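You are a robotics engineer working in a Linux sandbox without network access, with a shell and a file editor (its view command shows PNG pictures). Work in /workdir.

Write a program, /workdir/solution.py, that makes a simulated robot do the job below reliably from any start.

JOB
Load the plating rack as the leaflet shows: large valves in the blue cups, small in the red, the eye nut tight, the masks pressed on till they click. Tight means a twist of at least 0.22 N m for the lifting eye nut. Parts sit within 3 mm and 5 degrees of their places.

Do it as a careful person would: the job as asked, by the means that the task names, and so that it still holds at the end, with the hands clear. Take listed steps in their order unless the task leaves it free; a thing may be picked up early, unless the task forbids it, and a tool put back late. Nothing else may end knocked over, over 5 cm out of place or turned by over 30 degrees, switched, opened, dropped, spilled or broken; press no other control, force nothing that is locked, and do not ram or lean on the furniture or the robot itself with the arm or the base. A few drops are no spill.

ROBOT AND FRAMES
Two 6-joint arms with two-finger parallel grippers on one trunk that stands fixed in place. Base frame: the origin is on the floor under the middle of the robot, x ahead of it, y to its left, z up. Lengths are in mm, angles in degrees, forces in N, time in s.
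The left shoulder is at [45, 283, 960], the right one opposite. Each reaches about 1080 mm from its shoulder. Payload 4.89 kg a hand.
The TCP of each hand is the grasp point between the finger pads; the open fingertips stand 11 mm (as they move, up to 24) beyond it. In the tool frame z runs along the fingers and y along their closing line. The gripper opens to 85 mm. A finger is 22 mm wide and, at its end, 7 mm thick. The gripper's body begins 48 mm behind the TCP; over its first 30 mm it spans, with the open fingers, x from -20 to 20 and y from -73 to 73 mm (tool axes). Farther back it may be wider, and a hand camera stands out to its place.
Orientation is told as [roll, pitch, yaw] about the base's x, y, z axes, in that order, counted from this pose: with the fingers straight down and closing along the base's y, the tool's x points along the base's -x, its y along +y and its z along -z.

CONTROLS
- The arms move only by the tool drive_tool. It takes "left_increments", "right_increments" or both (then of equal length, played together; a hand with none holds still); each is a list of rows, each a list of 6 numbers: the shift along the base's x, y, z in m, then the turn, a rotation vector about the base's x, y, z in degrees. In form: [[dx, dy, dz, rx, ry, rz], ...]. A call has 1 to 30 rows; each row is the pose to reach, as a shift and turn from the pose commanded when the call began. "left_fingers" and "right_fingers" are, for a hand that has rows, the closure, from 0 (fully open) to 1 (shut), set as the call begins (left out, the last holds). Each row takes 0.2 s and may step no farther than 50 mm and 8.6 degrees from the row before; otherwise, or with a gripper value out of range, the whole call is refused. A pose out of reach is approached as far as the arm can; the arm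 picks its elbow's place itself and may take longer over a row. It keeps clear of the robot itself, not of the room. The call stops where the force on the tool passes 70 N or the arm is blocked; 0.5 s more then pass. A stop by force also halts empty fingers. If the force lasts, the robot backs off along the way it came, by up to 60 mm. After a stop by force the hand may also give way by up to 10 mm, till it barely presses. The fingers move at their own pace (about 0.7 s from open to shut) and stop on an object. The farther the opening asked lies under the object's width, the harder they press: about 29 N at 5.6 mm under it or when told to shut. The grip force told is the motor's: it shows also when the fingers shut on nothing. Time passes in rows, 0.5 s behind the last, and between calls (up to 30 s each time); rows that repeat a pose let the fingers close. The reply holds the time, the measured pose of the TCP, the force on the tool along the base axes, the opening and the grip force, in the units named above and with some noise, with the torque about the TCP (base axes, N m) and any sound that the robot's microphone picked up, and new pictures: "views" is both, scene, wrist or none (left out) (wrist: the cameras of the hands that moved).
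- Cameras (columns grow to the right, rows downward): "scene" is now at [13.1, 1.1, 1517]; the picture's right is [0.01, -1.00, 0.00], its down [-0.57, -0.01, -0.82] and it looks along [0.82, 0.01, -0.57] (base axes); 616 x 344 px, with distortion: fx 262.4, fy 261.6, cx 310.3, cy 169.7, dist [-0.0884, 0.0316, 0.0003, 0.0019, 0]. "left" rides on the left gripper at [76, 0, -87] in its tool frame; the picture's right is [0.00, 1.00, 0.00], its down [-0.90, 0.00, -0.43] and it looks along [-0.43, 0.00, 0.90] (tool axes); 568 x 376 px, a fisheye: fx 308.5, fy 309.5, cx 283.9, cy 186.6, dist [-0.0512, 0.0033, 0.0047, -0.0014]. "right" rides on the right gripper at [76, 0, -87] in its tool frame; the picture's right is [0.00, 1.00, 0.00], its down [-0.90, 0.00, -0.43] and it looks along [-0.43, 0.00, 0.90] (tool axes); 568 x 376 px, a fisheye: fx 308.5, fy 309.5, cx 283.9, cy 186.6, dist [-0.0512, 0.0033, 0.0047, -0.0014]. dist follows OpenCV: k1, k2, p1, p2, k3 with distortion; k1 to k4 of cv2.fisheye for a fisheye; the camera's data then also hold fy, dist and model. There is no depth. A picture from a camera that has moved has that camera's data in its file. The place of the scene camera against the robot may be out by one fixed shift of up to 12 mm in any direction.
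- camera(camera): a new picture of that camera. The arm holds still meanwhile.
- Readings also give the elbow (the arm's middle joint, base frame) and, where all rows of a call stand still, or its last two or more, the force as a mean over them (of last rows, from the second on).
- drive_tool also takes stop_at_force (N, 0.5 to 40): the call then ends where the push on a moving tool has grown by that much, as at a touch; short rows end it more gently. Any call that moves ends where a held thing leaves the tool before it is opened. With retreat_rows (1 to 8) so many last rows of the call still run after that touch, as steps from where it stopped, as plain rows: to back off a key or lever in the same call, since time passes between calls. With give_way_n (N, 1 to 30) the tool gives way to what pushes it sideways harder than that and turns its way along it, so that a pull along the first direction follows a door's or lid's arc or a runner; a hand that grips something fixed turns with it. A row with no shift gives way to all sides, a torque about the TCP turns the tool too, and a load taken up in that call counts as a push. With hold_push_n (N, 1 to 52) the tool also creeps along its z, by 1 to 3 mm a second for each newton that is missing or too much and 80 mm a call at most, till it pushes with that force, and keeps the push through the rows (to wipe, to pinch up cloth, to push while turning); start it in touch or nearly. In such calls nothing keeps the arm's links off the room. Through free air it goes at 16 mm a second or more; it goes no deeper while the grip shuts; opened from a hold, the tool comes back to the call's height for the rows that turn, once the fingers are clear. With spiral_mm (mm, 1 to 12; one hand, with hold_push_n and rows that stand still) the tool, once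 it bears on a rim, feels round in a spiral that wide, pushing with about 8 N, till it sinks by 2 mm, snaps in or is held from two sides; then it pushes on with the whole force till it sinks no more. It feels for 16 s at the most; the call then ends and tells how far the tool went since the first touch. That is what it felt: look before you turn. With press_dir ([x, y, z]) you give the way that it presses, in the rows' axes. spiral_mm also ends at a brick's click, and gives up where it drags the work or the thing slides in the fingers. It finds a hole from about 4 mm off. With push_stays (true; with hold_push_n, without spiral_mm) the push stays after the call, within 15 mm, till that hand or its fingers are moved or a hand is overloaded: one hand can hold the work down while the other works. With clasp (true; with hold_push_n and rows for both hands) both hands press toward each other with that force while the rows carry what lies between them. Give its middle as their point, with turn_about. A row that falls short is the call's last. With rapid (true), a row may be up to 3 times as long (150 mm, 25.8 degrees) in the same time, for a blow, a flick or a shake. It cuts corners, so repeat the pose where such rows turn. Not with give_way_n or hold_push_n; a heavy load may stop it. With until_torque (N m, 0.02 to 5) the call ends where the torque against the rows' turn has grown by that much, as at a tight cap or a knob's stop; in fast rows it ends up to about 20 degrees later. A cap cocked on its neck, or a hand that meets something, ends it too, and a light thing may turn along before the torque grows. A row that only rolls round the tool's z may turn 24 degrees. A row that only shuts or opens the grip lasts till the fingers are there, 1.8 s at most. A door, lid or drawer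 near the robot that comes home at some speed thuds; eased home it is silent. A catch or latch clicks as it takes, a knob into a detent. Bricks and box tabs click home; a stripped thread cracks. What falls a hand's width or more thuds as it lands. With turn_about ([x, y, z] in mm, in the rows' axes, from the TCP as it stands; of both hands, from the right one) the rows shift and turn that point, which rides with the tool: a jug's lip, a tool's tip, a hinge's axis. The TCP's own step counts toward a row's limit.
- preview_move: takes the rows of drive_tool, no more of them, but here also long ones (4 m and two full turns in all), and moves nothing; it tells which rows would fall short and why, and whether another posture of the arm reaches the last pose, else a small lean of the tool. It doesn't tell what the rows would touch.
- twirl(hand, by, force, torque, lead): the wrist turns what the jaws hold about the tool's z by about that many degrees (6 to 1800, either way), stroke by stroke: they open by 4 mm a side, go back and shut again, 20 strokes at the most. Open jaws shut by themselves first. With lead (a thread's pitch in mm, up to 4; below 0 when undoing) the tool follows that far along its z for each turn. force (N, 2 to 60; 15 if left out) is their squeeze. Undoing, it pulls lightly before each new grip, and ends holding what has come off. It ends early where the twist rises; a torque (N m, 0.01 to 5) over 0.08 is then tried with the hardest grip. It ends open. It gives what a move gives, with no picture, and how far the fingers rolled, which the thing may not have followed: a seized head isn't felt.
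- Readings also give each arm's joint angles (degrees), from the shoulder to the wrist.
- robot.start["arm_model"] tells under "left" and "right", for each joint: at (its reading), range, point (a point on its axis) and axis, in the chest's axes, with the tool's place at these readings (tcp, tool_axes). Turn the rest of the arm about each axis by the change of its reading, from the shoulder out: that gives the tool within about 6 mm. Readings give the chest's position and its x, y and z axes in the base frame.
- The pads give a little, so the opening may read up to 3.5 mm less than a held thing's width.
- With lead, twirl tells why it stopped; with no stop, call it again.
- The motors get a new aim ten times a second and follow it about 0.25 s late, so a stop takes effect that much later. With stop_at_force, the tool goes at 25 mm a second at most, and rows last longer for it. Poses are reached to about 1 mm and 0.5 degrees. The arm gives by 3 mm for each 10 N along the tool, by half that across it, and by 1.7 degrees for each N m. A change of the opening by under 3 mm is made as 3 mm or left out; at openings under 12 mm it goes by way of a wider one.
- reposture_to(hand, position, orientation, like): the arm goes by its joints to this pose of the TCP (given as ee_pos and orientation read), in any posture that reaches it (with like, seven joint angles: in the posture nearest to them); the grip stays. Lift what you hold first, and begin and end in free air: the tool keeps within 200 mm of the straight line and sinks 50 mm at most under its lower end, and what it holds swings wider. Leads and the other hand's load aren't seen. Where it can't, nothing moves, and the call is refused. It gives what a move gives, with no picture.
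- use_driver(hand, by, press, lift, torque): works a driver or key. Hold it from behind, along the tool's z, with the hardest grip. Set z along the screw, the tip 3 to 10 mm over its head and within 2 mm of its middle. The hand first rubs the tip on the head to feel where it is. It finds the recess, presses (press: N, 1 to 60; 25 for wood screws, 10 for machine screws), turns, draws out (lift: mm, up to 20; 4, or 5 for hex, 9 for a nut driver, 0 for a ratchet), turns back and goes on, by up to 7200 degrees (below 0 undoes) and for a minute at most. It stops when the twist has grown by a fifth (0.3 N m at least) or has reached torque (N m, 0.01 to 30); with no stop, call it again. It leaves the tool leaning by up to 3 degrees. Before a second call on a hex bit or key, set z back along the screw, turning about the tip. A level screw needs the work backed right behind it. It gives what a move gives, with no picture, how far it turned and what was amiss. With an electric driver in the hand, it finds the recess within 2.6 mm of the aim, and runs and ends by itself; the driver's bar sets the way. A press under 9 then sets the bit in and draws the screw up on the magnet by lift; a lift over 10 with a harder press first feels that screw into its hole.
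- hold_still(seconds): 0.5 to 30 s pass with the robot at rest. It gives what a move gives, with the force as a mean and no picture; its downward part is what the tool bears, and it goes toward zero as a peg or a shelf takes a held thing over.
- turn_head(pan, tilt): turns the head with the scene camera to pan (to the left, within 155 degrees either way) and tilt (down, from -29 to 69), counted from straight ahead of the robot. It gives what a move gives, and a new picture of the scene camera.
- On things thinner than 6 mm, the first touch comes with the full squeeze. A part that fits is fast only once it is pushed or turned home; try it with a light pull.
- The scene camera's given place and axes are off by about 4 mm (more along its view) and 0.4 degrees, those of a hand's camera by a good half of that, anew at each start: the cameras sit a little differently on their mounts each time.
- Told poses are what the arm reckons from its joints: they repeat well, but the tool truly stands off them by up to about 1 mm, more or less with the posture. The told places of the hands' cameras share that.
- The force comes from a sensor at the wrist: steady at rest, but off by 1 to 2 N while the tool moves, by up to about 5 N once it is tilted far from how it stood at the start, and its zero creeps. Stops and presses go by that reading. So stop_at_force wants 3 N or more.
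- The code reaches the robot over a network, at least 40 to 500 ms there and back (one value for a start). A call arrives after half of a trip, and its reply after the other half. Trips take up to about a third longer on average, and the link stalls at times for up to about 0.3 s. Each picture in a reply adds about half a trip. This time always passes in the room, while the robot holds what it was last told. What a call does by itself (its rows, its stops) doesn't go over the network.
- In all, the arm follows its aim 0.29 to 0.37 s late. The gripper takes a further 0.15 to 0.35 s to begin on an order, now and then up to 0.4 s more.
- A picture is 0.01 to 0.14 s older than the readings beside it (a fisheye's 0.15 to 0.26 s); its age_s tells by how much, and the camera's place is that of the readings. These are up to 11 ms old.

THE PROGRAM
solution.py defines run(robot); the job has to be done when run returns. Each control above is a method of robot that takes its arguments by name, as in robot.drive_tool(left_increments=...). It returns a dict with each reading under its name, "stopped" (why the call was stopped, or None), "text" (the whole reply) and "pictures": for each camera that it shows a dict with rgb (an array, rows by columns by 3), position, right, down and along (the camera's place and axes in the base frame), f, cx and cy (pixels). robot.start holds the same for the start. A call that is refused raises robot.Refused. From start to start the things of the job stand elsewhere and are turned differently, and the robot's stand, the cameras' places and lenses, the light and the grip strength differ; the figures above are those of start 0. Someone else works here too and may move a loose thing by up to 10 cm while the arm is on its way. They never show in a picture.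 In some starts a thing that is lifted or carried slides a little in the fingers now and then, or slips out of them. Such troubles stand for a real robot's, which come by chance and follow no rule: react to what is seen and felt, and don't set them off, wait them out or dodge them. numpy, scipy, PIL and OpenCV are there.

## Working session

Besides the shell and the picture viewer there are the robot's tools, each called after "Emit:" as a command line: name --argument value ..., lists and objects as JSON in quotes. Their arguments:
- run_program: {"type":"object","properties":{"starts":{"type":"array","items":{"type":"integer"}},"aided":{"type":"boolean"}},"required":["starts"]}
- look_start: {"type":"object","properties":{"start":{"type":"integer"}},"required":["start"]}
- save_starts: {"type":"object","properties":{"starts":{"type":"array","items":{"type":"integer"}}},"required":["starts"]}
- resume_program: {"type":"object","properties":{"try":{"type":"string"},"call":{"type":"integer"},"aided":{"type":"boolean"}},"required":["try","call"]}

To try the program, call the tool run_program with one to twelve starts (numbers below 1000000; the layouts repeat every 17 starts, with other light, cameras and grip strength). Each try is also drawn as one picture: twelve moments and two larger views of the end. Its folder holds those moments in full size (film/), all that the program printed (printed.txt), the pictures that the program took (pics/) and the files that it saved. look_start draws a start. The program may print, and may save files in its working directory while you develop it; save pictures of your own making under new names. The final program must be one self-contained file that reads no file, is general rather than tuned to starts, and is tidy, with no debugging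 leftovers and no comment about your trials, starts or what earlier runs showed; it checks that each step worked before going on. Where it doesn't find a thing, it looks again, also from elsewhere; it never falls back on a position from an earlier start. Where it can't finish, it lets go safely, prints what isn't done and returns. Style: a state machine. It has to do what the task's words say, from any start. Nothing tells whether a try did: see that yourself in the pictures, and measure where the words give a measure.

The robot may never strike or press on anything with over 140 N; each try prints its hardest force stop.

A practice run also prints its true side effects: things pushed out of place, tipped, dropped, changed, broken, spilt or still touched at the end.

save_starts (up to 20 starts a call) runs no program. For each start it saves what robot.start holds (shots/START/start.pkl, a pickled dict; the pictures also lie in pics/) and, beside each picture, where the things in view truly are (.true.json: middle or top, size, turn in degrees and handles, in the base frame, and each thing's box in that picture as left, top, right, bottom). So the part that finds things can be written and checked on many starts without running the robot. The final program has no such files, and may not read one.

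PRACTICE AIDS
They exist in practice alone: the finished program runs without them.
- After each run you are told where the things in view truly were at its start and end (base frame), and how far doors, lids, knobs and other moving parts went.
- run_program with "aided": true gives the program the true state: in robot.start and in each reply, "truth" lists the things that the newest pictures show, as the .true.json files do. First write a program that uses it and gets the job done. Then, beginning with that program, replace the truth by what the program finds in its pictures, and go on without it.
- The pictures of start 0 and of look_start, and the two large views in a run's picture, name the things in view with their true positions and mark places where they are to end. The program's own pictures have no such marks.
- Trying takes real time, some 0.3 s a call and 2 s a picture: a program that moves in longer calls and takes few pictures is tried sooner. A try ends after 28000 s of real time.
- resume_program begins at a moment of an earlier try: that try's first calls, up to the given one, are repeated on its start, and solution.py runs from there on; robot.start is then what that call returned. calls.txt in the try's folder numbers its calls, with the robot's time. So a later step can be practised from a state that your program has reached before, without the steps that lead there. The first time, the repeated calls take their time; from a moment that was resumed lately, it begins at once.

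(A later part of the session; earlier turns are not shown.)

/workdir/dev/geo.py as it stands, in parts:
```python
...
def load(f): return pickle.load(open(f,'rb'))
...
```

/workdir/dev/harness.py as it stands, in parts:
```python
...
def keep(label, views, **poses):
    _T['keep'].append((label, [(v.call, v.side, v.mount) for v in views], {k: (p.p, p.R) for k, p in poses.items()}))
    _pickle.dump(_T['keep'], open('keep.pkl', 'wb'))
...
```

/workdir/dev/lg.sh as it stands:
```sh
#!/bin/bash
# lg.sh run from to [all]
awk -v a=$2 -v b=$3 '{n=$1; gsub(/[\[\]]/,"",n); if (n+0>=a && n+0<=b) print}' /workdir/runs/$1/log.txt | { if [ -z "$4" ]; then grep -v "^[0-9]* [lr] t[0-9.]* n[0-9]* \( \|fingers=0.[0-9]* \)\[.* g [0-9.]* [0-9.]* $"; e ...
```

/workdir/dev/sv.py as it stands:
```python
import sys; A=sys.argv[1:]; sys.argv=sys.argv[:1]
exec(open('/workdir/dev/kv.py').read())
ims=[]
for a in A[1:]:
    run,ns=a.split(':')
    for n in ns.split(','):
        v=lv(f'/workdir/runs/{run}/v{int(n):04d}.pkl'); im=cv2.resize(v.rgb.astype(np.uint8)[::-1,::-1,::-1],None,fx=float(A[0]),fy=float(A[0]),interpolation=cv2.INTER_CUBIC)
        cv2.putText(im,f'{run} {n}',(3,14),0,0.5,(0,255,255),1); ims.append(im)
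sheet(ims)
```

View /workdir/runs/015_start10/film.png

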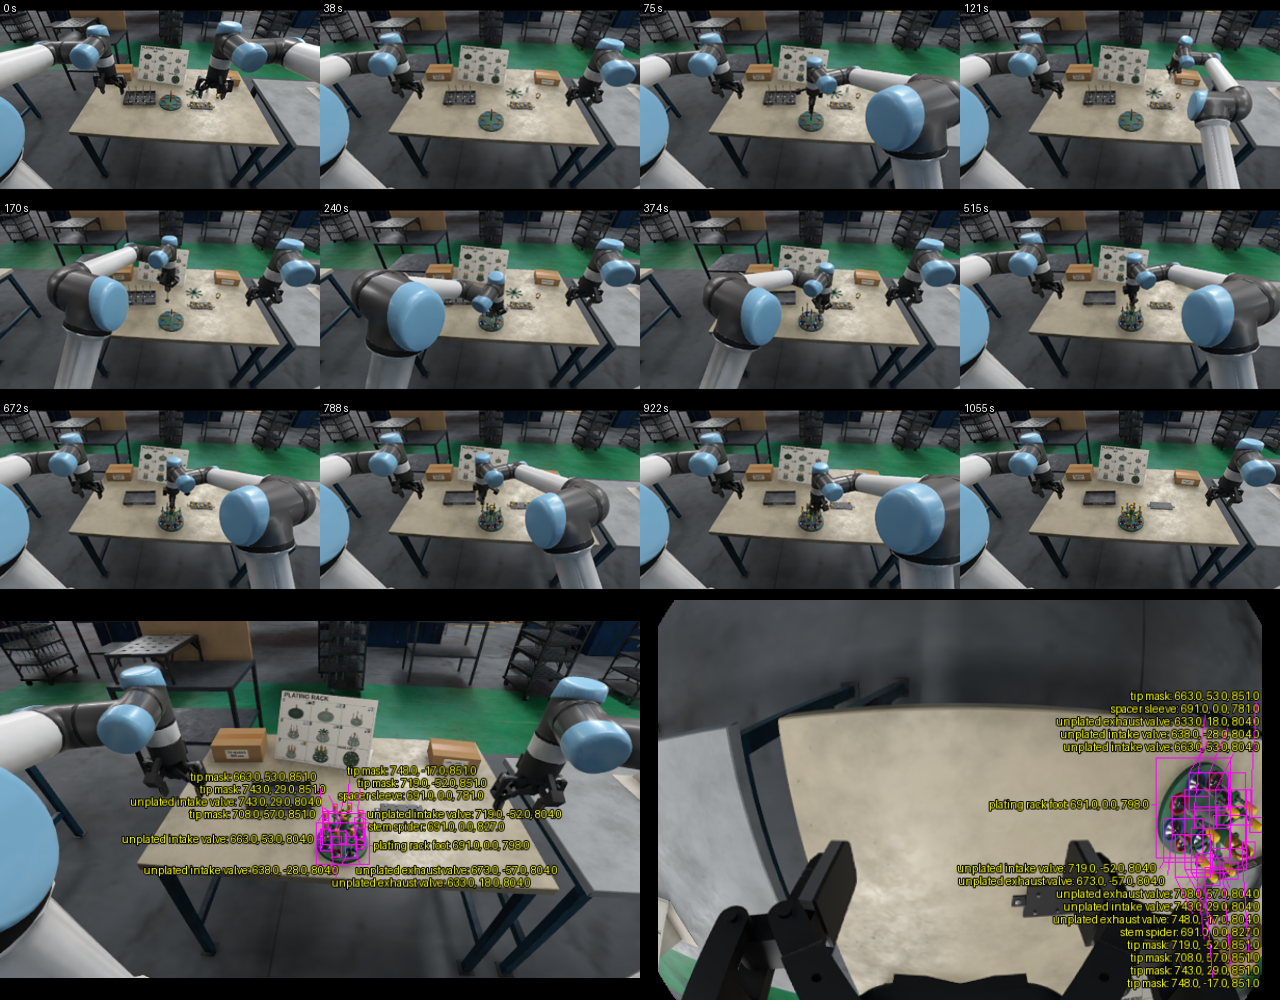

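Emit:
run_program --starts '[11,13,14,15,16,18]' --aided false

```text
start 11: the program ran to its end; ended at 1383 s after 767 calls; force stops 0; side effects: none; picture: runs/016_start11/film.png
truly, at the start (base frame, mm): plating rack foot middle [940.0, 3.0, 798.0], turned -96.0 degrees; unplated intake valve middle [814.0, 335.0, 796.0], turned -80.0 degrees; unplated exhaust valve middle [833.0, 229.0, 796.0], turned -80.0 degrees; unplated intake valve middle [883.0, 293.0, 796.0], turned -80.0 degrees; unplated exhaust valve middle [824.0, 282.0, 796.0], turned -80.0 degrees; unplated intake valve middle [843.0, 176.0, 796.0], turned -80.0 degrees; unplated exhaust valve middle [873.0, 346.0, 796.0], turned -80.0 degrees; unplated intake valve middle [892.0, 240.0, 796.0], turned -80.0 degrees; unplated exhaust valve middle [902.0, 186.0, 796.0], turned -80.0 degrees; spacer sleeve middle [957.0, -286.0, 769.0], turned -64.0 degrees; stem spider middle [1007.0, -184.0, 757.0], turned -84.0 degrees; tip mask middle [835.0, -155.0, 759.0], turned -90.0 degrees; tip mask middle [844.0, -191.0, 759.0], turned -76.0 degrees; tip mask middle [845.0, -233.0, 759.0], turned -95.0 degrees; tip mask middle [835.0, -275.0, 759.0], turned -90.0 degrees; tip mask middle [875.0, -155.0, 759.0], turned -90.0 degrees
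truly, at the end (base frame, mm): plating rack foot middle [693.0, 1.0, 798.0], turned -98.0 degrees; unplated intake valve middle [708.0, -56.0, 804.0], turned -93.0 degrees; unplated exhaust valve middle [663.0, -51.0, 804.0], turned -94.0 degrees; unplated intake valve middle [678.0, 59.0, 804.0], turned -94.0 degrees; unplated exhaust valve middle [641.0, 32.0, 804.0], turned -91.0 degrees; unplated intake valve middle [751.0, 17.0, 804.0], turned -85.0 degrees; unplated exhaust valve middle [745.0, -29.0, 804.0], turned -95.0 degrees; unplated intake valve middle [635.0, -14.0, 804.0], turned -88.0 degrees; unplated exhaust valve middle [722.0, 53.0, 804.0], turned -85.0 degrees; spacer sleeve middle [693.0, 2.0, 781.0], turned -53.0 degrees; stem spider middle [693.0, 2.0, 827.0], turned -97.0 degrees; tip mask middle [751.0, 17.0, 851.0], turned -123.0 degrees; tip mask middle [663.0, -51.0, 851.0], turned -44.0 degrees; tip mask middle [641.0, 32.0, 851.0], turned -139.0 degrees; tip mask middle [722.0, 53.0, 851.0], turned -41.0 degrees; tip mask middle [708.0, -56.0, 851.0], turned 178.0 degrees
PLACE: the part has slipped out of the fingers
PICK: no mask is to be seen
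PICK: no mask is to be seen
PICK: no mask is to be seen
PICK: no mask is to be seen
PICK: no mask is to be seen
PICK: no mask is to be seen
Not done: mask.
calls 767 wall 2145

start 13: the program ran to its end; ended at 722 s after 426 calls; force stops 0; side effects: none; picture: runs/016_start13/film.png
truly, at the start (base frame, mm): plating rack foot middle [937.0, 4.0, 798.0], turned -81.0 degrees; unplated intake valve middle [842.0, 346.0, 796.0], turned -106.0 degrees; unplated exhaust valve middle [812.0, 242.0, 796.0], turned -106.0 degrees; unplated intake valve middle [885.0, 277.0, 796.0], turned -106.0 degrees; unplated exhaust valve middle [827.0, 294.0, 796.0], turned -106.0 degrees; unplated intake valve middle [796.0, 191.0, 796.0], turned -106.0 degrees; unplated exhaust valve middle [900.0, 329.0, 796.0], turned -106.0 degrees; unplated intake valve middle [869.0, 225.0, 796.0], turned -106.0 degrees; unplated exhaust valve middle [854.0, 174.0, 796.0], turned -106.0 degrees; spacer sleeve middle [923.0, -337.0, 769.0], turned -87.0 degrees; stem spider middle [988.0, -177.0, 757.0], turned -87.0 degrees; tip mask middle [843.0, -147.0, 759.0], turned -91.0 degrees; tip mask middle [843.0, -198.0, 759.0], turned -74.0 degrees; tip mask middle [835.0, -235.0, 759.0], turned -90.0 degrees; tip mask middle [835.0, -275.0, 759.0], turned -90.0 degrees; tip mask middle [875.0, -155.0, 759.0], turned -90.0 degrees
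truly, at the end (base frame, mm): plating rack foot middle [689.0, 0.0, 798.0], turned -77.0 degrees; unplated intake valve middle [724.0, -48.0, 804.0], turned -121.0 degrees; unplated exhaust valve middle [699.0, 59.0, 804.0], turned -114.0 degrees; unplated intake valve middle [640.0, -34.0, 804.0], turned -117.0 degrees; unplated exhaust valve middle [679.0, -59.0, 804.0], turned -118.0 degrees; unplated intake valve middle [738.0, 35.0, 804.0], turned -109.0 degrees; unplated exhaust valve middle [749.0, -10.0, 804.0], turned -124.0 degrees; unplated intake valve middle [654.0, 49.0, 804.0], turned -113.0 degrees; unplated exhaust valve middle [630.0, 10.0, 804.0], turned -99.0 degrees; spacer sleeve middle [689.0, 0.0, 781.0], turned -73.0 degrees; stem spider middle [689.0, 0.0, 827.0], turned -77.0 degrees; tip mask middle [843.0, -147.0, 759.0], turned -91.0 degrees; tip mask middle [843.0, -198.0, 759.0], turned -74.0 degrees; tip mask middle [835.0, -235.0, 759.0], turned -90.0 degrees; tip mask middle [835.0, -275.0, 759.0], turned -90.0 degrees; tip mask middle [875.0, -155.0, 759.0], turned -90.0 degrees
PLACE: the part has slipped out of the fingers
PICK: the arm fell short of its aim
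PICK: no eye nut is to be seen
PICK: no eye nut is to be seen
PICK: the arm fell short of its aim
PICK: the arm fell short of its aim
PICK: no eye nut is to be seen
Not done: eye nut, mask, mask, mask, mask, mask, mask, mask, mask.
calls 426 wall 950

start 14: the program ran to its end; ended at 1014 s after 582 calls; force stops 0; side effects: none; picture: runs/016_start14/film.png
truly, at the start (base frame, mm): plating rack foot middle [862.0, -1.0, 798.0], turned -89.0 degrees; unplated intake valve middle [814.0, 334.0, 796.0], turned -104.0 degrees; unplated exhaust valve middle [788.0, 229.0, 796.0], turned -104.0 degrees; unplated intake valve middle [859.0, 267.0, 796.0], turned -104.0 degrees; unplated exhaust valve middle [801.0, 281.0, 796.0], turned -104.0 degrees; unplated intake valve middle [775.0, 177.0, 796.0], turned -104.0 degrees; unplated exhaust valve middle [872.0, 319.0, 796.0], turned -104.0 degrees; unplated intake valve middle [846.0, 215.0, 796.0], turned -104.0 degrees; unplated exhaust valve middle [833.0, 162.0, 796.0], turned -104.0 degrees; spacer sleeve middle [985.0, -304.0, 769.0], turned -88.0 degrees; stem spider middle [977.0, -187.0, 757.0], turned -84.0 degrees; tip mask middle [837.0, -145.0, 759.0], turned -82.0 degrees; tip mask middle [843.0, -187.0, 759.0], turned -82.0 degrees; tip mask middle [846.0, -234.0, 759.0], turned -90.0 degrees; tip mask middle [835.0, -275.0, 759.0], turned -90.0 degrees; tip mask middle [866.0, -152.0, 759.0], turned -91.0 degrees
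truly, at the end (base frame, mm): plating rack foot middle [694.0, 3.0, 798.0], turned -90.0 degrees; unplated intake valve middle [716.0, -53.0, 804.0], turned -118.0 degrees; unplated exhaust valve middle [671.0, -52.0, 804.0], turned -109.0 degrees; unplated intake valve middle [671.0, 58.0, 804.0], turned -113.0 degrees; unplated exhaust valve middle [639.0, 26.0, 804.0], turned -114.0 degrees; unplated intake valve middle [749.0, 25.0, 804.0], turned -102.0 degrees; unplated exhaust valve middle [749.0, -21.0, 804.0], turned -118.0 degrees; unplated intake valve middle [639.0, -20.0, 804.0], turned -110.0 degrees; unplated exhaust valve middle [717.0, 58.0, 804.0], turned -105.0 degrees; spacer sleeve middle [693.0, 3.0, 781.0], turned -76.0 degrees; stem spider middle [694.0, 2.0, 827.0], turned -90.0 degrees; tip mask middle [671.0, -52.0, 851.0], turned -34.0 degrees; tip mask middle [716.0, -53.0, 851.0], turned -168.0 degrees; tip mask middle [749.0, 25.0, 851.0], turned -81.0 degrees; tip mask middle [717.0, 58.0, 851.0], turned -34.0 degrees; tip mask middle [639.0, 26.0, 851.0], turned -132.0 degrees
The rack is loaded.
calls 582 wall 1746

start 15: the program ran to its end; ended at 1503 s after 796 calls; force stops 0; side effects: none; picture: runs/016_start15/film.png
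truly, at the start (base frame, mm): plating rack foot middle [921.0, 10.0, 798.0], turned -84.0 degrees; unplated intake valve middle [882.0, 350.0, 796.0], turned -118.0 degrees; unplated exhaust valve middle [831.0, 254.0, 796.0], turned -118.0 degrees; unplated intake valve middle [909.0, 274.0, 796.0], turned -118.0 degrees; unplated exhaust valve middle [856.0, 302.0, 796.0], turned -118.0 degrees; unplated intake valve middle [805.0, 207.0, 796.0], turned -118.0 degrees; unplated exhaust valve middle [935.0, 321.0, 796.0], turned -118.0 degrees; unplated intake valve middle [884.0, 226.0, 796.0], turned -118.0 degrees; unplated exhaust valve middle [858.0, 179.0, 796.0], turned -118.0 degrees; spacer sleeve middle [939.0, -342.0, 769.0], turned -88.0 degrees; stem spider middle [978.0, -188.0, 757.0], turned -82.0 degrees; tip mask middle [835.0, -155.0, 759.0], turned -90.0 degrees; tip mask middle [835.0, -195.0, 759.0], turned -90.0 degrees; tip mask middle [832.0, -224.0, 759.0], turned -91.0 degrees; tip mask middle [824.0, -274.0, 759.0], turned -95.0 degrees; tip mask middle [875.0, -155.0, 759.0], turned -90.0 degrees
truly, at the end (base frame, mm): plating rack foot middle [634.0, -64.0, 798.0], turned -85.0 degrees; unplated intake valve middle [662.0, -117.0, 804.0], turned -132.0 degrees; unplated exhaust valve middle [577.0, -47.0, 804.0], turned -126.0 degrees; unplated intake valve middle [607.0, -12.0, 804.0], turned -128.0 degrees; unplated exhaust valve middle [616.0, -121.0, 804.0], turned -130.0 degrees; unplated intake valve middle [687.0, -37.0, 804.0], turned -122.0 degrees; unplated exhaust valve middle [692.0, -82.0, 804.0], turned -130.0 degrees; unplated intake valve middle [581.0, -92.0, 804.0], turned -125.0 degrees; unplated exhaust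 valve middle [652.0, -7.0, 804.0], turned -121.0 degrees; spacer sleeve middle [634.0, -64.0, 781.0], turned -73.0 degrees; stem spider middle [634.0, -64.0, 827.0], turned -85.0 degrees; tip mask middle [607.0, -12.0, 851.0], turned -160.0 degrees; tip mask middle [652.0, -7.0, 851.0], turned -34.0 degrees; tip mask middle [687.0, -37.0, 851.0], turned -3.0 degrees; tip mask middle [577.0, -47.0, 851.0], turned -122.0 degrees; tip mask middle [662.0, -117.0, 851.0], turned -170.0 degrees
PLACE: the part has slipped out of the fingers
PICK: no mask is to be seen
PICK: no mask is to be seen
PICK: no mask is to be seen
PICK: no mask is to be seen
PICK: no mask is to be seen
PICK: no mask is to be seen
PICK: no mask is to be seen
Not done: mask.
calls 796 wall 2305

start 16: the program ran to its end; ended at 1158 s after 609 calls; force stops 0; side effects: none; picture: runs/016_start16/film.png
truly, at the start (base frame, mm): plating rack foot middle [863.0, 6.0, 798.0], turned -81.0 degrees; unplated intake valve middle [905.0, 346.0, 796.0], turned -120.0 degrees; unplated exhaust valve middle [851.0, 253.0, 796.0], turned -120.0 degrees; unplated intake valve middle [930.0, 270.0, 796.0], turned -120.0 degrees; unplated exhaust valve middle [878.0, 299.0, 796.0], turned -120.0 degrees; unplated intake valve middle [825.0, 206.0, 796.0], turned -120.0 degrees; unplated exhaust valve middle [957.0, 316.0, 796.0], turned -120.0 degrees; unplated intake valve middle [903.0, 223.0, 796.0], turned -120.0 degrees; unplated exhaust valve middle [877.0, 176.0, 796.0], turned -120.0 degrees; spacer sleeve middle [915.0, -333.0, 769.0], turned -121.0 degrees; stem spider middle [990.0, -182.0, 757.0], turned -81.0 degrees; tip mask middle [844.0, -152.0, 759.0], turned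 -88.0 degrees; tip mask middle [835.0, -195.0, 759.0], turned -90.0 degrees; tip mask middle [836.0, -246.0, 759.0], turned -89.0 degrees; tip mask middle [844.0, -281.0, 759.0], turned -98.0 degrees; tip mask middle [883.0, -148.0, 759.0], turned -99.0 degrees
truly, at the end (base frame, mm): plating rack foot middle [683.0, 51.0, 798.0], turned -80.0 degrees; unplated intake valve middle [716.0, 1.0, 804.0], turned -135.0 degrees; unplated exhaust valve middle [625.0, 65.0, 804.0], turned -128.0 degrees; unplated intake valve middle [632.0, 20.0, 804.0], turned -130.0 degrees; unplated exhaust valve middle [696.0, 110.0, 804.0], turned -131.0 degrees; unplated intake valve middle [734.0, 84.0, 804.0], turned -125.0 degrees; unplated exhaust valve middle [741.0, 39.0, 804.0], turned -130.0 degrees; unplated intake valve middle [651.0, 102.0, 804.0], turned -127.0 degrees; unplated exhaust valve middle [670.0, -7.0, 804.0], turned -125.0 degrees; spacer sleeve middle [683.0, 51.0, 781.0], turned -107.0 degrees; stem spider middle [683.0, 52.0, 827.0], turned -80.0 degrees; tip mask middle [632.0, 20.0, 851.0], turned -67.0 degrees; tip mask middle [734.0, 84.0, 851.0], turned -74.0 degrees; tip mask middle [696.0, 110.0, 851.0], turned -58.0 degrees; tip mask middle [651.0, 102.0, 851.0], turned -166.0 degrees; tip mask middle [716.0, 1.0, 851.0], turned 175.0 degrees
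PLACE: the part has slipped out of the fingers
The rack is loaded.
calls 609 wall 1956

start 18: the program ran to its end; ended at 1209 s after 628 calls; force stops 0; side effects: none; picture: runs/016_start18/film.png
truly, at the start (base frame, mm): plating rack foot middle [863.0, 8.0, 798.0], turned -86.0 degrees; unplated intake valve middle [825.0, 320.0, 796.0], turned -91.0 degrees; unplated exhaust valve middle [824.0, 212.0, 796.0], turned -91.0 degrees; unplated intake valve middle [884.0, 265.0, 796.0], turned -91.0 degrees; unplated exhaust valve middle [824.0, 266.0, 796.0], turned -91.0 degrees; unplated intake valve middle [823.0, 158.0, 796.0], turned -91.0 degrees; unplated exhaust valve middle [885.0, 319.0, 796.0], turned -91.0 degrees; unplated intake valve middle [884.0, 211.0, 796.0], turned -91.0 degrees; unplated exhaust valve middle [883.0, 157.0, 796.0], turned -91.0 degrees; spacer sleeve middle [950.0, -315.0, 769.0], turned -107.0 degrees; stem spider middle [990.0, -185.0, 757.0], turned -80.0 degrees; tip mask middle [835.0, -155.0, 759.0], turned -90.0 degrees; tip mask middle [835.0, -195.0, 759.0], turned -90.0 degrees; tip mask middle [825.0, -229.0, 759.0], turned -86.0 degrees; tip mask middle [825.0, -276.0, 759.0], turned -96.0 degrees; tip mask middle [882.0, -160.0, 759.0], turned -96.0 degrees
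truly, at the end (base frame, mm): plating rack foot middle [690.0, 0.0, 798.0], turned -86.0 degrees; unplated intake valve middle [717.0, -54.0, 804.0], turned -103.0 degrees; unplated exhaust valve middle [710.0, 57.0, 804.0], turned -96.0 degrees; unplated intake valve middle [664.0, 54.0, 804.0], turned -100.0 degrees; unplated exhaust valve middle [634.0, 19.0, 804.0], turned -99.0 degrees; unplated intake valve middle [744.0, 27.0, 804.0], turned -92.0 degrees; unplated exhaust valve middle [747.0, -19.0, 804.0], turned -103.0 degrees; unplated intake valve middle [637.0, -26.0, 804.0], turned -97.0 degrees; unplated exhaust valve middle [671.0, -57.0, 804.0], turned -93.0 degrees; spacer sleeve middle [690.0, 0.0, 781.0], turned -97.0 degrees; stem spider middle [690.0, 0.0, 827.0], turned -86.0 degrees; tip mask middle [744.0, 27.0, 851.0], turned -85.0 degrees; tip mask middle [664.0, 54.0, 851.0], turned 168.0 degrees; tip mask middle [634.0, 19.0, 851.0], turned -122.0 degrees; tip mask middle [710.0, 57.0, 851.0], turned -35.0 degrees; tip mask middle [747.0, -19.0, 851.0], turned -130.0 degrees
PLACE: the eye nut's thread has not caught
The rack is loaded.
calls 628 wall 2087
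```

```bash
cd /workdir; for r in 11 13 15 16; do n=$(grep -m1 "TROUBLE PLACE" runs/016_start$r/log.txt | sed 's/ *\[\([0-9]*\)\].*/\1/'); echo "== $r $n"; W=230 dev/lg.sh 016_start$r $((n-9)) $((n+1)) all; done
```

```text
== 11 573
564 r t1021.9 n6 [878.0, -289.5, 839.1] [-0.2, 0.0, 13.3] F [-0.7, 0.3, -0.4] Tz 0.0 g 85.1 0.1 
566 r t1023.7 n4 [879.1, -227.4, 818.6] [0.3, 0.0, 13.3] F [-1.4, -0.3, -0.4] Tz -0.01 g 85.1 0.0 
 [567] close mask <[880.15 -227.1 748.] y0.0 l0.0> 0.85 None
 [567] attitude [0. 13.24 0.]
568 r t1025.7 n4 fingers=0.66 [879.6, -226.8, 800.9] [-0.2, 0.1, 13.2] F [-0.9, 0.0, -0.2] Tz 0.0 g 29.0 0.1 
569 r t1027.4 n5 stop_at=7 [880.5, -226.7, 781.0] [-0.2, 0.1, 13.2] F [-1.2, 0.0, 0.0] Tz -0.01 g 29.0 0.1 
570 r t1029.0 n1 fingers=1.0 [880.5, -226.8, 781.1] [0.3, 0.0, 13.2] F [-0.9, -0.2, 0.2] Tz 0.02 g 12.9 40.3 
571 r t1030.8 n5 [880.1, -226.7, 797.2] [0.3, 0.0, 13.2] F [-1.3, 0.1, -1.1] Tz -0.01 g 12.9 40.4 
 [571] STATE PLACE 18 wall 1743
572 r t1033.2 n8 [880.2, -226.7, 939.5] [0.3, 0.0, 13.2] F [-1.2, 0.0, -1.3] Tz -0.01 g 12.9 39.7 
573 r t1035.1 n7 [766.0, -60.7, 939.9] [0.2, -0.2, -23.2] F [-1.1, 0.0, -0.4] Tz 0.0 g 0.0 30.4 stopped in row 6 (right hand): the held thing left the tool; the comma heard: thud
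 [573] TROUBLE PLACE the part has slipped out of the fingers
 [573] STATE RECOVER 18 wall 1749
574 r t1038.1 n11 fingers=0.0 [560.3, -400.3, 1040.1] [-0.2, -0.1, -0.1] F [-0.9, 0.1, -0.8] Tz 0.0 g 85.1 0.0 
== 13 277
268 r t444.6 n11 fingers=0.0 [834.4, -397.3, 940.4] [-0.2, 0.0, -27.3] F [-0.2, 0.0, -0.7] Tz -0.01 g 85.2 0.0 
269 r t446.3 n5 [834.3, -396.8, 857.9] [-0.1, 0.0, -27.3] F [0.1, -0.1, 0.1] Tz 0.01 g 85.2 0.1 
271 r t448.4 n5 [877.3, -341.8, 837.8] [-0.2, 0.0, -27.3] F [-0.3, -0.1, -0.3] Tz 0.01 g 85.2 0.2 
 [272] close eye nut <[877.08 -341.3 741.] y-28.8 l0.0> 0.58 None
 [272] attitude [1.67 61.18 0.]
 [272] attitude [1.67 61.18 0.]
273 r t452.2 n14 fingers=0.72 [877.3, -341.1, 819.5] [0.3, 0.2, 61.1] F [0.3, 0.5, -0.4] Tz 0.01 g 23.9 0.0 
274 r t454.8 n9 stop_at=7 [877.3, -341.0, 783.9] [-0.1, -0.1, 61.1] F [-0.5, -0.3, -0.1] Tz 0.01 g 23.9 0.0 
275 r t456.3 n1 fingers=1.0 [877.0, -341.9, 784.1] [-0.1, 0.0, 61.1] F [-0.5, 0.4, -0.4] Tz -0.01 g 8.1 34.6 
276 r t458.1 n5 [877.1, -341.9, 799.4] [-0.1, -0.1, 61.1] F [-0.5, 0.4, -1.0] Tz -0.01 g 8.1 34.5 
 [276] STATE PLACE 10 wall 626
277 r t459.8 n7 [877.0, -341.5, 901.9] [-0.1, -0.1, 61.1] F [-0.4, 0.3, -0.4] Tz -0.01 g 0.0 27.7 stopped in row 6 (right hand): the held thing left the tool; the comma
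 [277] TROUBLE PLACE the part has slipped out of the fingers
 [277] STATE RECOVER 10 wall 629
278 r t461.0 n1 fingers=0.88 [877.0, -341.5, 901.5] [-0.1, -0.1, 61.1] F [-0.3, 0.4, -0.4] Tz -0.01 g 9.9 0.1 
== 15 456
447 r t879.6 n10 fingers=0.0 [820.7, -295.1, 939.9] [-0.1, 0.0, -32.5] F [-0.4, -0.2, -0.1] Tz 0.01 g 85.3 0.0 
448 r t881.7 n6 [821.2, -294.9, 839.1] [-0.1, 0.0, -32.6] F [0.4, -1.0, 0.0] Tz 0.0 g 85.3 0.1 
450 r t884.0 n5 [868.3, -240.5, 819.3] [-0.2, 0.0, -32.5] F [-0.1, -1.3, 0.4] Tz 0.0 g 85.3 0.0 
 [451] close mask <[867.9 -240.36 748.1] y0.0 l0.0> 0.92 None
 [451] attitude [1.35 -32.47 0.]
452 r t886.8 n4 fingers=0.66 [868.1, -240.2, 801.5] [0.3, 0.2, -32.6] F [-0.7, -0.8, -0.4] Tz 0.01 g 29.2 0.0 
453 r t888.8 n6 stop_at=7 [867.9, -240.5, 780.4] [0.1, -0.4, -32.6] F [0.7, -0.9, 0.7] Tz 0.01 g 29.2 0.1 
454 r t890.5 n1 fingers=1.0 [867.8, -240.7, 780.5] [0.0, -0.4, -32.6] F [-0.4, -1.6, 0.7] Tz 0.0 g 12.8 36.0 
455 r t892.4 n5 [868.0, -239.8, 797.0] [0.1, -0.4, -32.6] F [0.6, -1.1, -0.3] Tz -0.01 g 12.8 36.4 
 [455] STATE PLACE 14 wall 1567
456 r t894.6 n8 [867.7, -239.9, 938.6] [-0.1, -0.1, -32.6] F [-0.1, -0.7, 0.0] Tz -0.01 g 0.0 26.2 stopped in row 8 (right hand): the held thing left the tool; the comma heard: thud
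 [456] TROUBLE PLACE the part has slipped out of the fingers
 [456] STATE RECOVER 14 wall 1571
457 r t896.1 n1 fingers=0.88 [867.6, -239.8, 938.9] [-0.1, -0.1, -32.6] F [-0.1, -0.5, 0.0] Tz -0.02 g 10.1 0.1 
== 16 171
162 l t303.4 n8 fingers=0.0 [879.5, 239.5, 940.1] [0.1, 0.2, -16.6] F [-0.2, -0.2, 0.1] Tz 0.0 g 85.1 0.1 
163 l t304.9 n3 [878.4, 239.1, 916.2] [0.1, 0.1, -16.6] F [-0.3, 0.1, 0.3] Tz -0.01 g 85.1 0.0 
165 l t307.0 n4 [875.9, 176.5, 895.8] [0.2, -0.2, -16.6] F [-0.3, 0.0, 0.1] Tz -0.01 g 85.1 0.1 
 [166] close small valve <[876.37 177.38 744.] y0.0 l0.0> 0.65 None
 [166] attitude [0. -16.55 0.]
167 l t309.3 n4 fingers=0.73 [876.8, 178.0, 878.3] [0.0, 0.0, -16.6] F [0.1, 0.1, 0.5] Tz -0.01 g 22.8 0.0 
168 l t311.8 n8 stop_at=7 [876.7, 177.1, 845.2] [0.0, 0.0, -16.6] F [-0.1, -0.2, 0.8] Tz 0.0 g 22.8 0.1 
169 l t313.4 n1 fingers=1.0 [876.7, 177.1, 845.2] [0.0, 0.0, -16.6] F [-0.2, 0.0, 0.8] Tz 0.0 g 6.4 33.3 
170 l t315.4 n5 [876.5, 177.1, 860.6] [0.0, 0.0, -16.6] F [0.1, 0.1, -0.4] Tz -0.03 g 6.4 33.7 
 [170] STATE PLACE 5 wall 410
171 l t317.8 n7 [876.2, 176.8, 972.6] [0.0, 0.0, -16.6] F [0.0, -0.1, 0.3] Tz -0.02 g 0.0 27.1 stopped in row 7 (left hand): the held thing left the tool; the comman heard: thud
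 [171] TROUBLE PLACE the part has slipped out of the fingers
 [171] STATE RECOVER 5 wall 414
172 l t320.7 n10 fingers=0.0 [559.9, 399.7, 1040.0] [-0.1, 0.1, 0.0] F [0.5, -0.3, 0.1] Tz 0.01 g 85.1 0.0 
```

```bash
cd /workdir; for r in 11 13 15; do python - <<E
import pickle
k=pickle.load(open('runs/016_start$r/keep.pkl','rb'))
n0={11:573,13:277,15:456}[$r]
print($r,[(l,[v[0] for v in vs],vs[0][1][0]) for l,vs,_ in k if vs[0][0]>n0 and l=='survey'][:7])
E
done; W=200 dev/lg.sh 016_start13 278 335 | head -60
```

```text
11 [('survey', [589, 591], 'r'), ('survey', [594, 596], 'l'), ('survey', [599, 601], 'r'), ('survey', [604, 606], 'l'), ('survey', [609, 611], 'r'), ('survey', [614, 616], 'l'), ('survey', [619, 621], 'r')]
13 [('survey', [284, 286], 'r'), ('survey', [289, 291], 'l'), ('survey', [294, 296], 'r'), ('survey', [300, 302], 'r'), ('survey', [305, 307], 'l'), ('survey', [310, 312], 'r'), ('survey', [315, 317], 'l')]
15 [('survey', [474, 476], 'r'), ('survey', [582, 584], 'r'), ('survey', [593, 595], 'l'), ('survey', [598, 600], 'r'), ('survey', [603, 605], 'l'), ('survey', [608, 610], 'r'), ('survey', [613, 615], 'l')]
 [282] STATE PICK 10 wall 638
 [286] found mask <[835.3 -236.8 749.] y0.0 l0.0> 0.91 None
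 [286] found mask <[843.67 -149. 749.] y0.0 l0.0> 0.88 None
 [286] found mask <[843.91 -199.72 749.] y0.0 l0.0> 0.87 None
 [286] found mask <[835.46 -276.97 749.] y0.0 l0.0> 0.85 None
 [286] found mask <[866.38 -234.79 749.] y0.0 l0.0> 0.82 None
 [286] found mask <[875.22 -196.75 749.] y0.0 l0.0> 0.81 None
 [286] found mask <[875.01 -156.69 749.] y0.0 l0.0> 0.79 None
 [286] found mask <[875.52 -276.85 749.] y0.0 l0.0> 0.76 None
 [296] found mask <[835.53 -236.64 749.] y0.0 l0.0> 0.78 None
 [296] found mask <[875.61 -156.33 749.] y0.0 l0.0> 0.67 None
 [296] found mask <[844.02 -199.56 749.] y0.0 l0.0> 0.65 None
 [296] found mask <[843.55 -148.97 749.] y0.0 l0.0> 0.61 None
 [296] found eye nut <[928. -340.19 741.] y81.9 l0.0> 0.45 None
 [296] attitude [2.3 81.92 0.]
 [297] TROUBLE PICK the arm fell short of its aim
 [297] STATE RECOVER 10 wall 672
 [298] STATE PICK 10 wall 675
 [302] found mask <[835.45 -276.96 749.] y0.0 l0.0> 0.92 None
 [302] found mask <[835.39 -236.92 749.] y0.0 l0.0> 0.91 None
 [302] found mask <[843.8 -199.74 749.] y0.0 l0.0> 0.88 None
 [302] found mask <[843.56 -149.08 749.] y0.0 l0.0> 0.87 None
 [302] found mask <[875.04 -156.67 749.] y0.0 l0.0> 0.85 None
 [302] found mask <[866.53 -234.88 749.] y0.0 l0.0> 0.82 None
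 [302] found mask <[875.34 -196.7 749.] y0.0 l0.0> 0.79 None
 [302] found mask <[875.62 -276.91 749.] y0.0 l0.0> 0.77 None
 [302] found sleeve <[1097.74 -454.25 741.] y0.0 l0.0> 0.47 None
 [312] found mask <[835.75 -236.24 749.] y0.0 l0.0> 0.8 None
 [312] found mask <[875.56 -155.86 749.] y0.0 l0.0> 0.72 None
 [312] found mask <[844.02 -148.23 749.] y0.0 l0.0> 0.71 None
 [312] found mask <[844.26 -198.98 749.] y0.0 l0.0> 0.7 None
 [312] found mask <[836.3 -277.2 749.] y0.0 l0.0> 0.68 None
 [312] found mask <[876.82 -276.58 749.] y0.0 l0.0> 0.59 None
 [322] found mask <[866.39 -234.16 749.] y0.0 l0.0> 0.83 None
 [322] found mask <[835.26 -236.25 749.] y0.0 l0.0> 0.81 None
 [322] found mask <[843.65 -199.13 749.] y0.0 l0.0> 0.79 None
 [322] found mask <[835.49 -276.24 749.] y0.0 l0.0> 0.79 None
 [322] found mask <[874.97 -156.38 749.] y0.0 l0.0> 0.77 None
 [322] found mask <[875.09 -276.35 749.] y0.0 l0.0> 0.76 None
 [322] found mask <[843.37 -148.78 749.] y0.0 l0.0> 0.75 None
 [322] found mask <[874.85 -196.26 749.] y0.0 l0.0> 0.72 None
 [327] TROUBLE PICK no eye nut is to be seen
 [327] STATE RECOVER 10 wall 736
 [328] STATE PICK 10 wall 739
 [332] found mask <[835.21 -236.86 749.] y0.0 l0.0> 0.88 None
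 [332] found mask <[835.27 -276.94 749.] y0.0 l0.0> 0.86 None
 [332] found mask <[866.35 -234.9 749.] y0.0 l0.0> 0.83 None
 [332] found mask <[843.29 -149.12 749.] y0.0 l0.0> 0.82 None
 [332] found mask <[874.92 -156.63 749.] y0.0 l0.0> 0.82 None
 [332] found mask <[843.72 -199.75 749.] y0.0 l0.0> 0.8 None
 [332] found mask <[875.14 -196.66 749.] y0.0 l0.0> 0.79 None
 [332] found mask <[875.43 -276.95 749.] y0.0 l0.0> 0.77 None
```

```bash
cd /workdir; W=260 dev/lg.sh 016_start13 292 298 all | grep -v found; python dev/sv.py 1.05 016_start11:589,591,599,601 016_start13:284,286 016_start15:582,584,598
```

```text
292 l t484.8 n9 fingers=0.0 [559.9, 400.7, 1039.9] [-0.2, 0.0, -0.1] F [0.6, -0.2, -0.1] Tz 0.0 g 85.2 0.0 
293 r t487.2 n8 fingers=0.0 [640.4, -149.8, 975.9] [-0.2, 0.0, 0.1] F [-0.8, 0.3, -0.6] Tz -0.01 g 85.2 0.0 
295 r t489.0 n4 fingers=0.0 [639.8, -270.8, 976.6] [-0.1, 0.0, 0.1] F [0.1, 1.3, -0.9] Tz 0.0 g 85.2 0.0 
 [296] attitude [2.3 81.92 0.]
297 r t494.1 n11 fingers=0.0 [953.4, -345.4, 942.4] [-0.4, 0.0, 77.2] F [-0.1, 0.0, -0.7] Tz 0.0 g 85.2 0.0 
 [297] TROUBLE PICK the arm fell short of its aim
 [297] STATE RECOVER 10 wall 672
298 r t497.4 n11 fingers=0.0 [559.4, -400.2, 1039.5] [0.3, 0.0, -0.2] F [0.4, -0.3, -0.8] Tz 0.0 g 85.2 0.1 
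 [298] STATE PICK 10 wall 675
```

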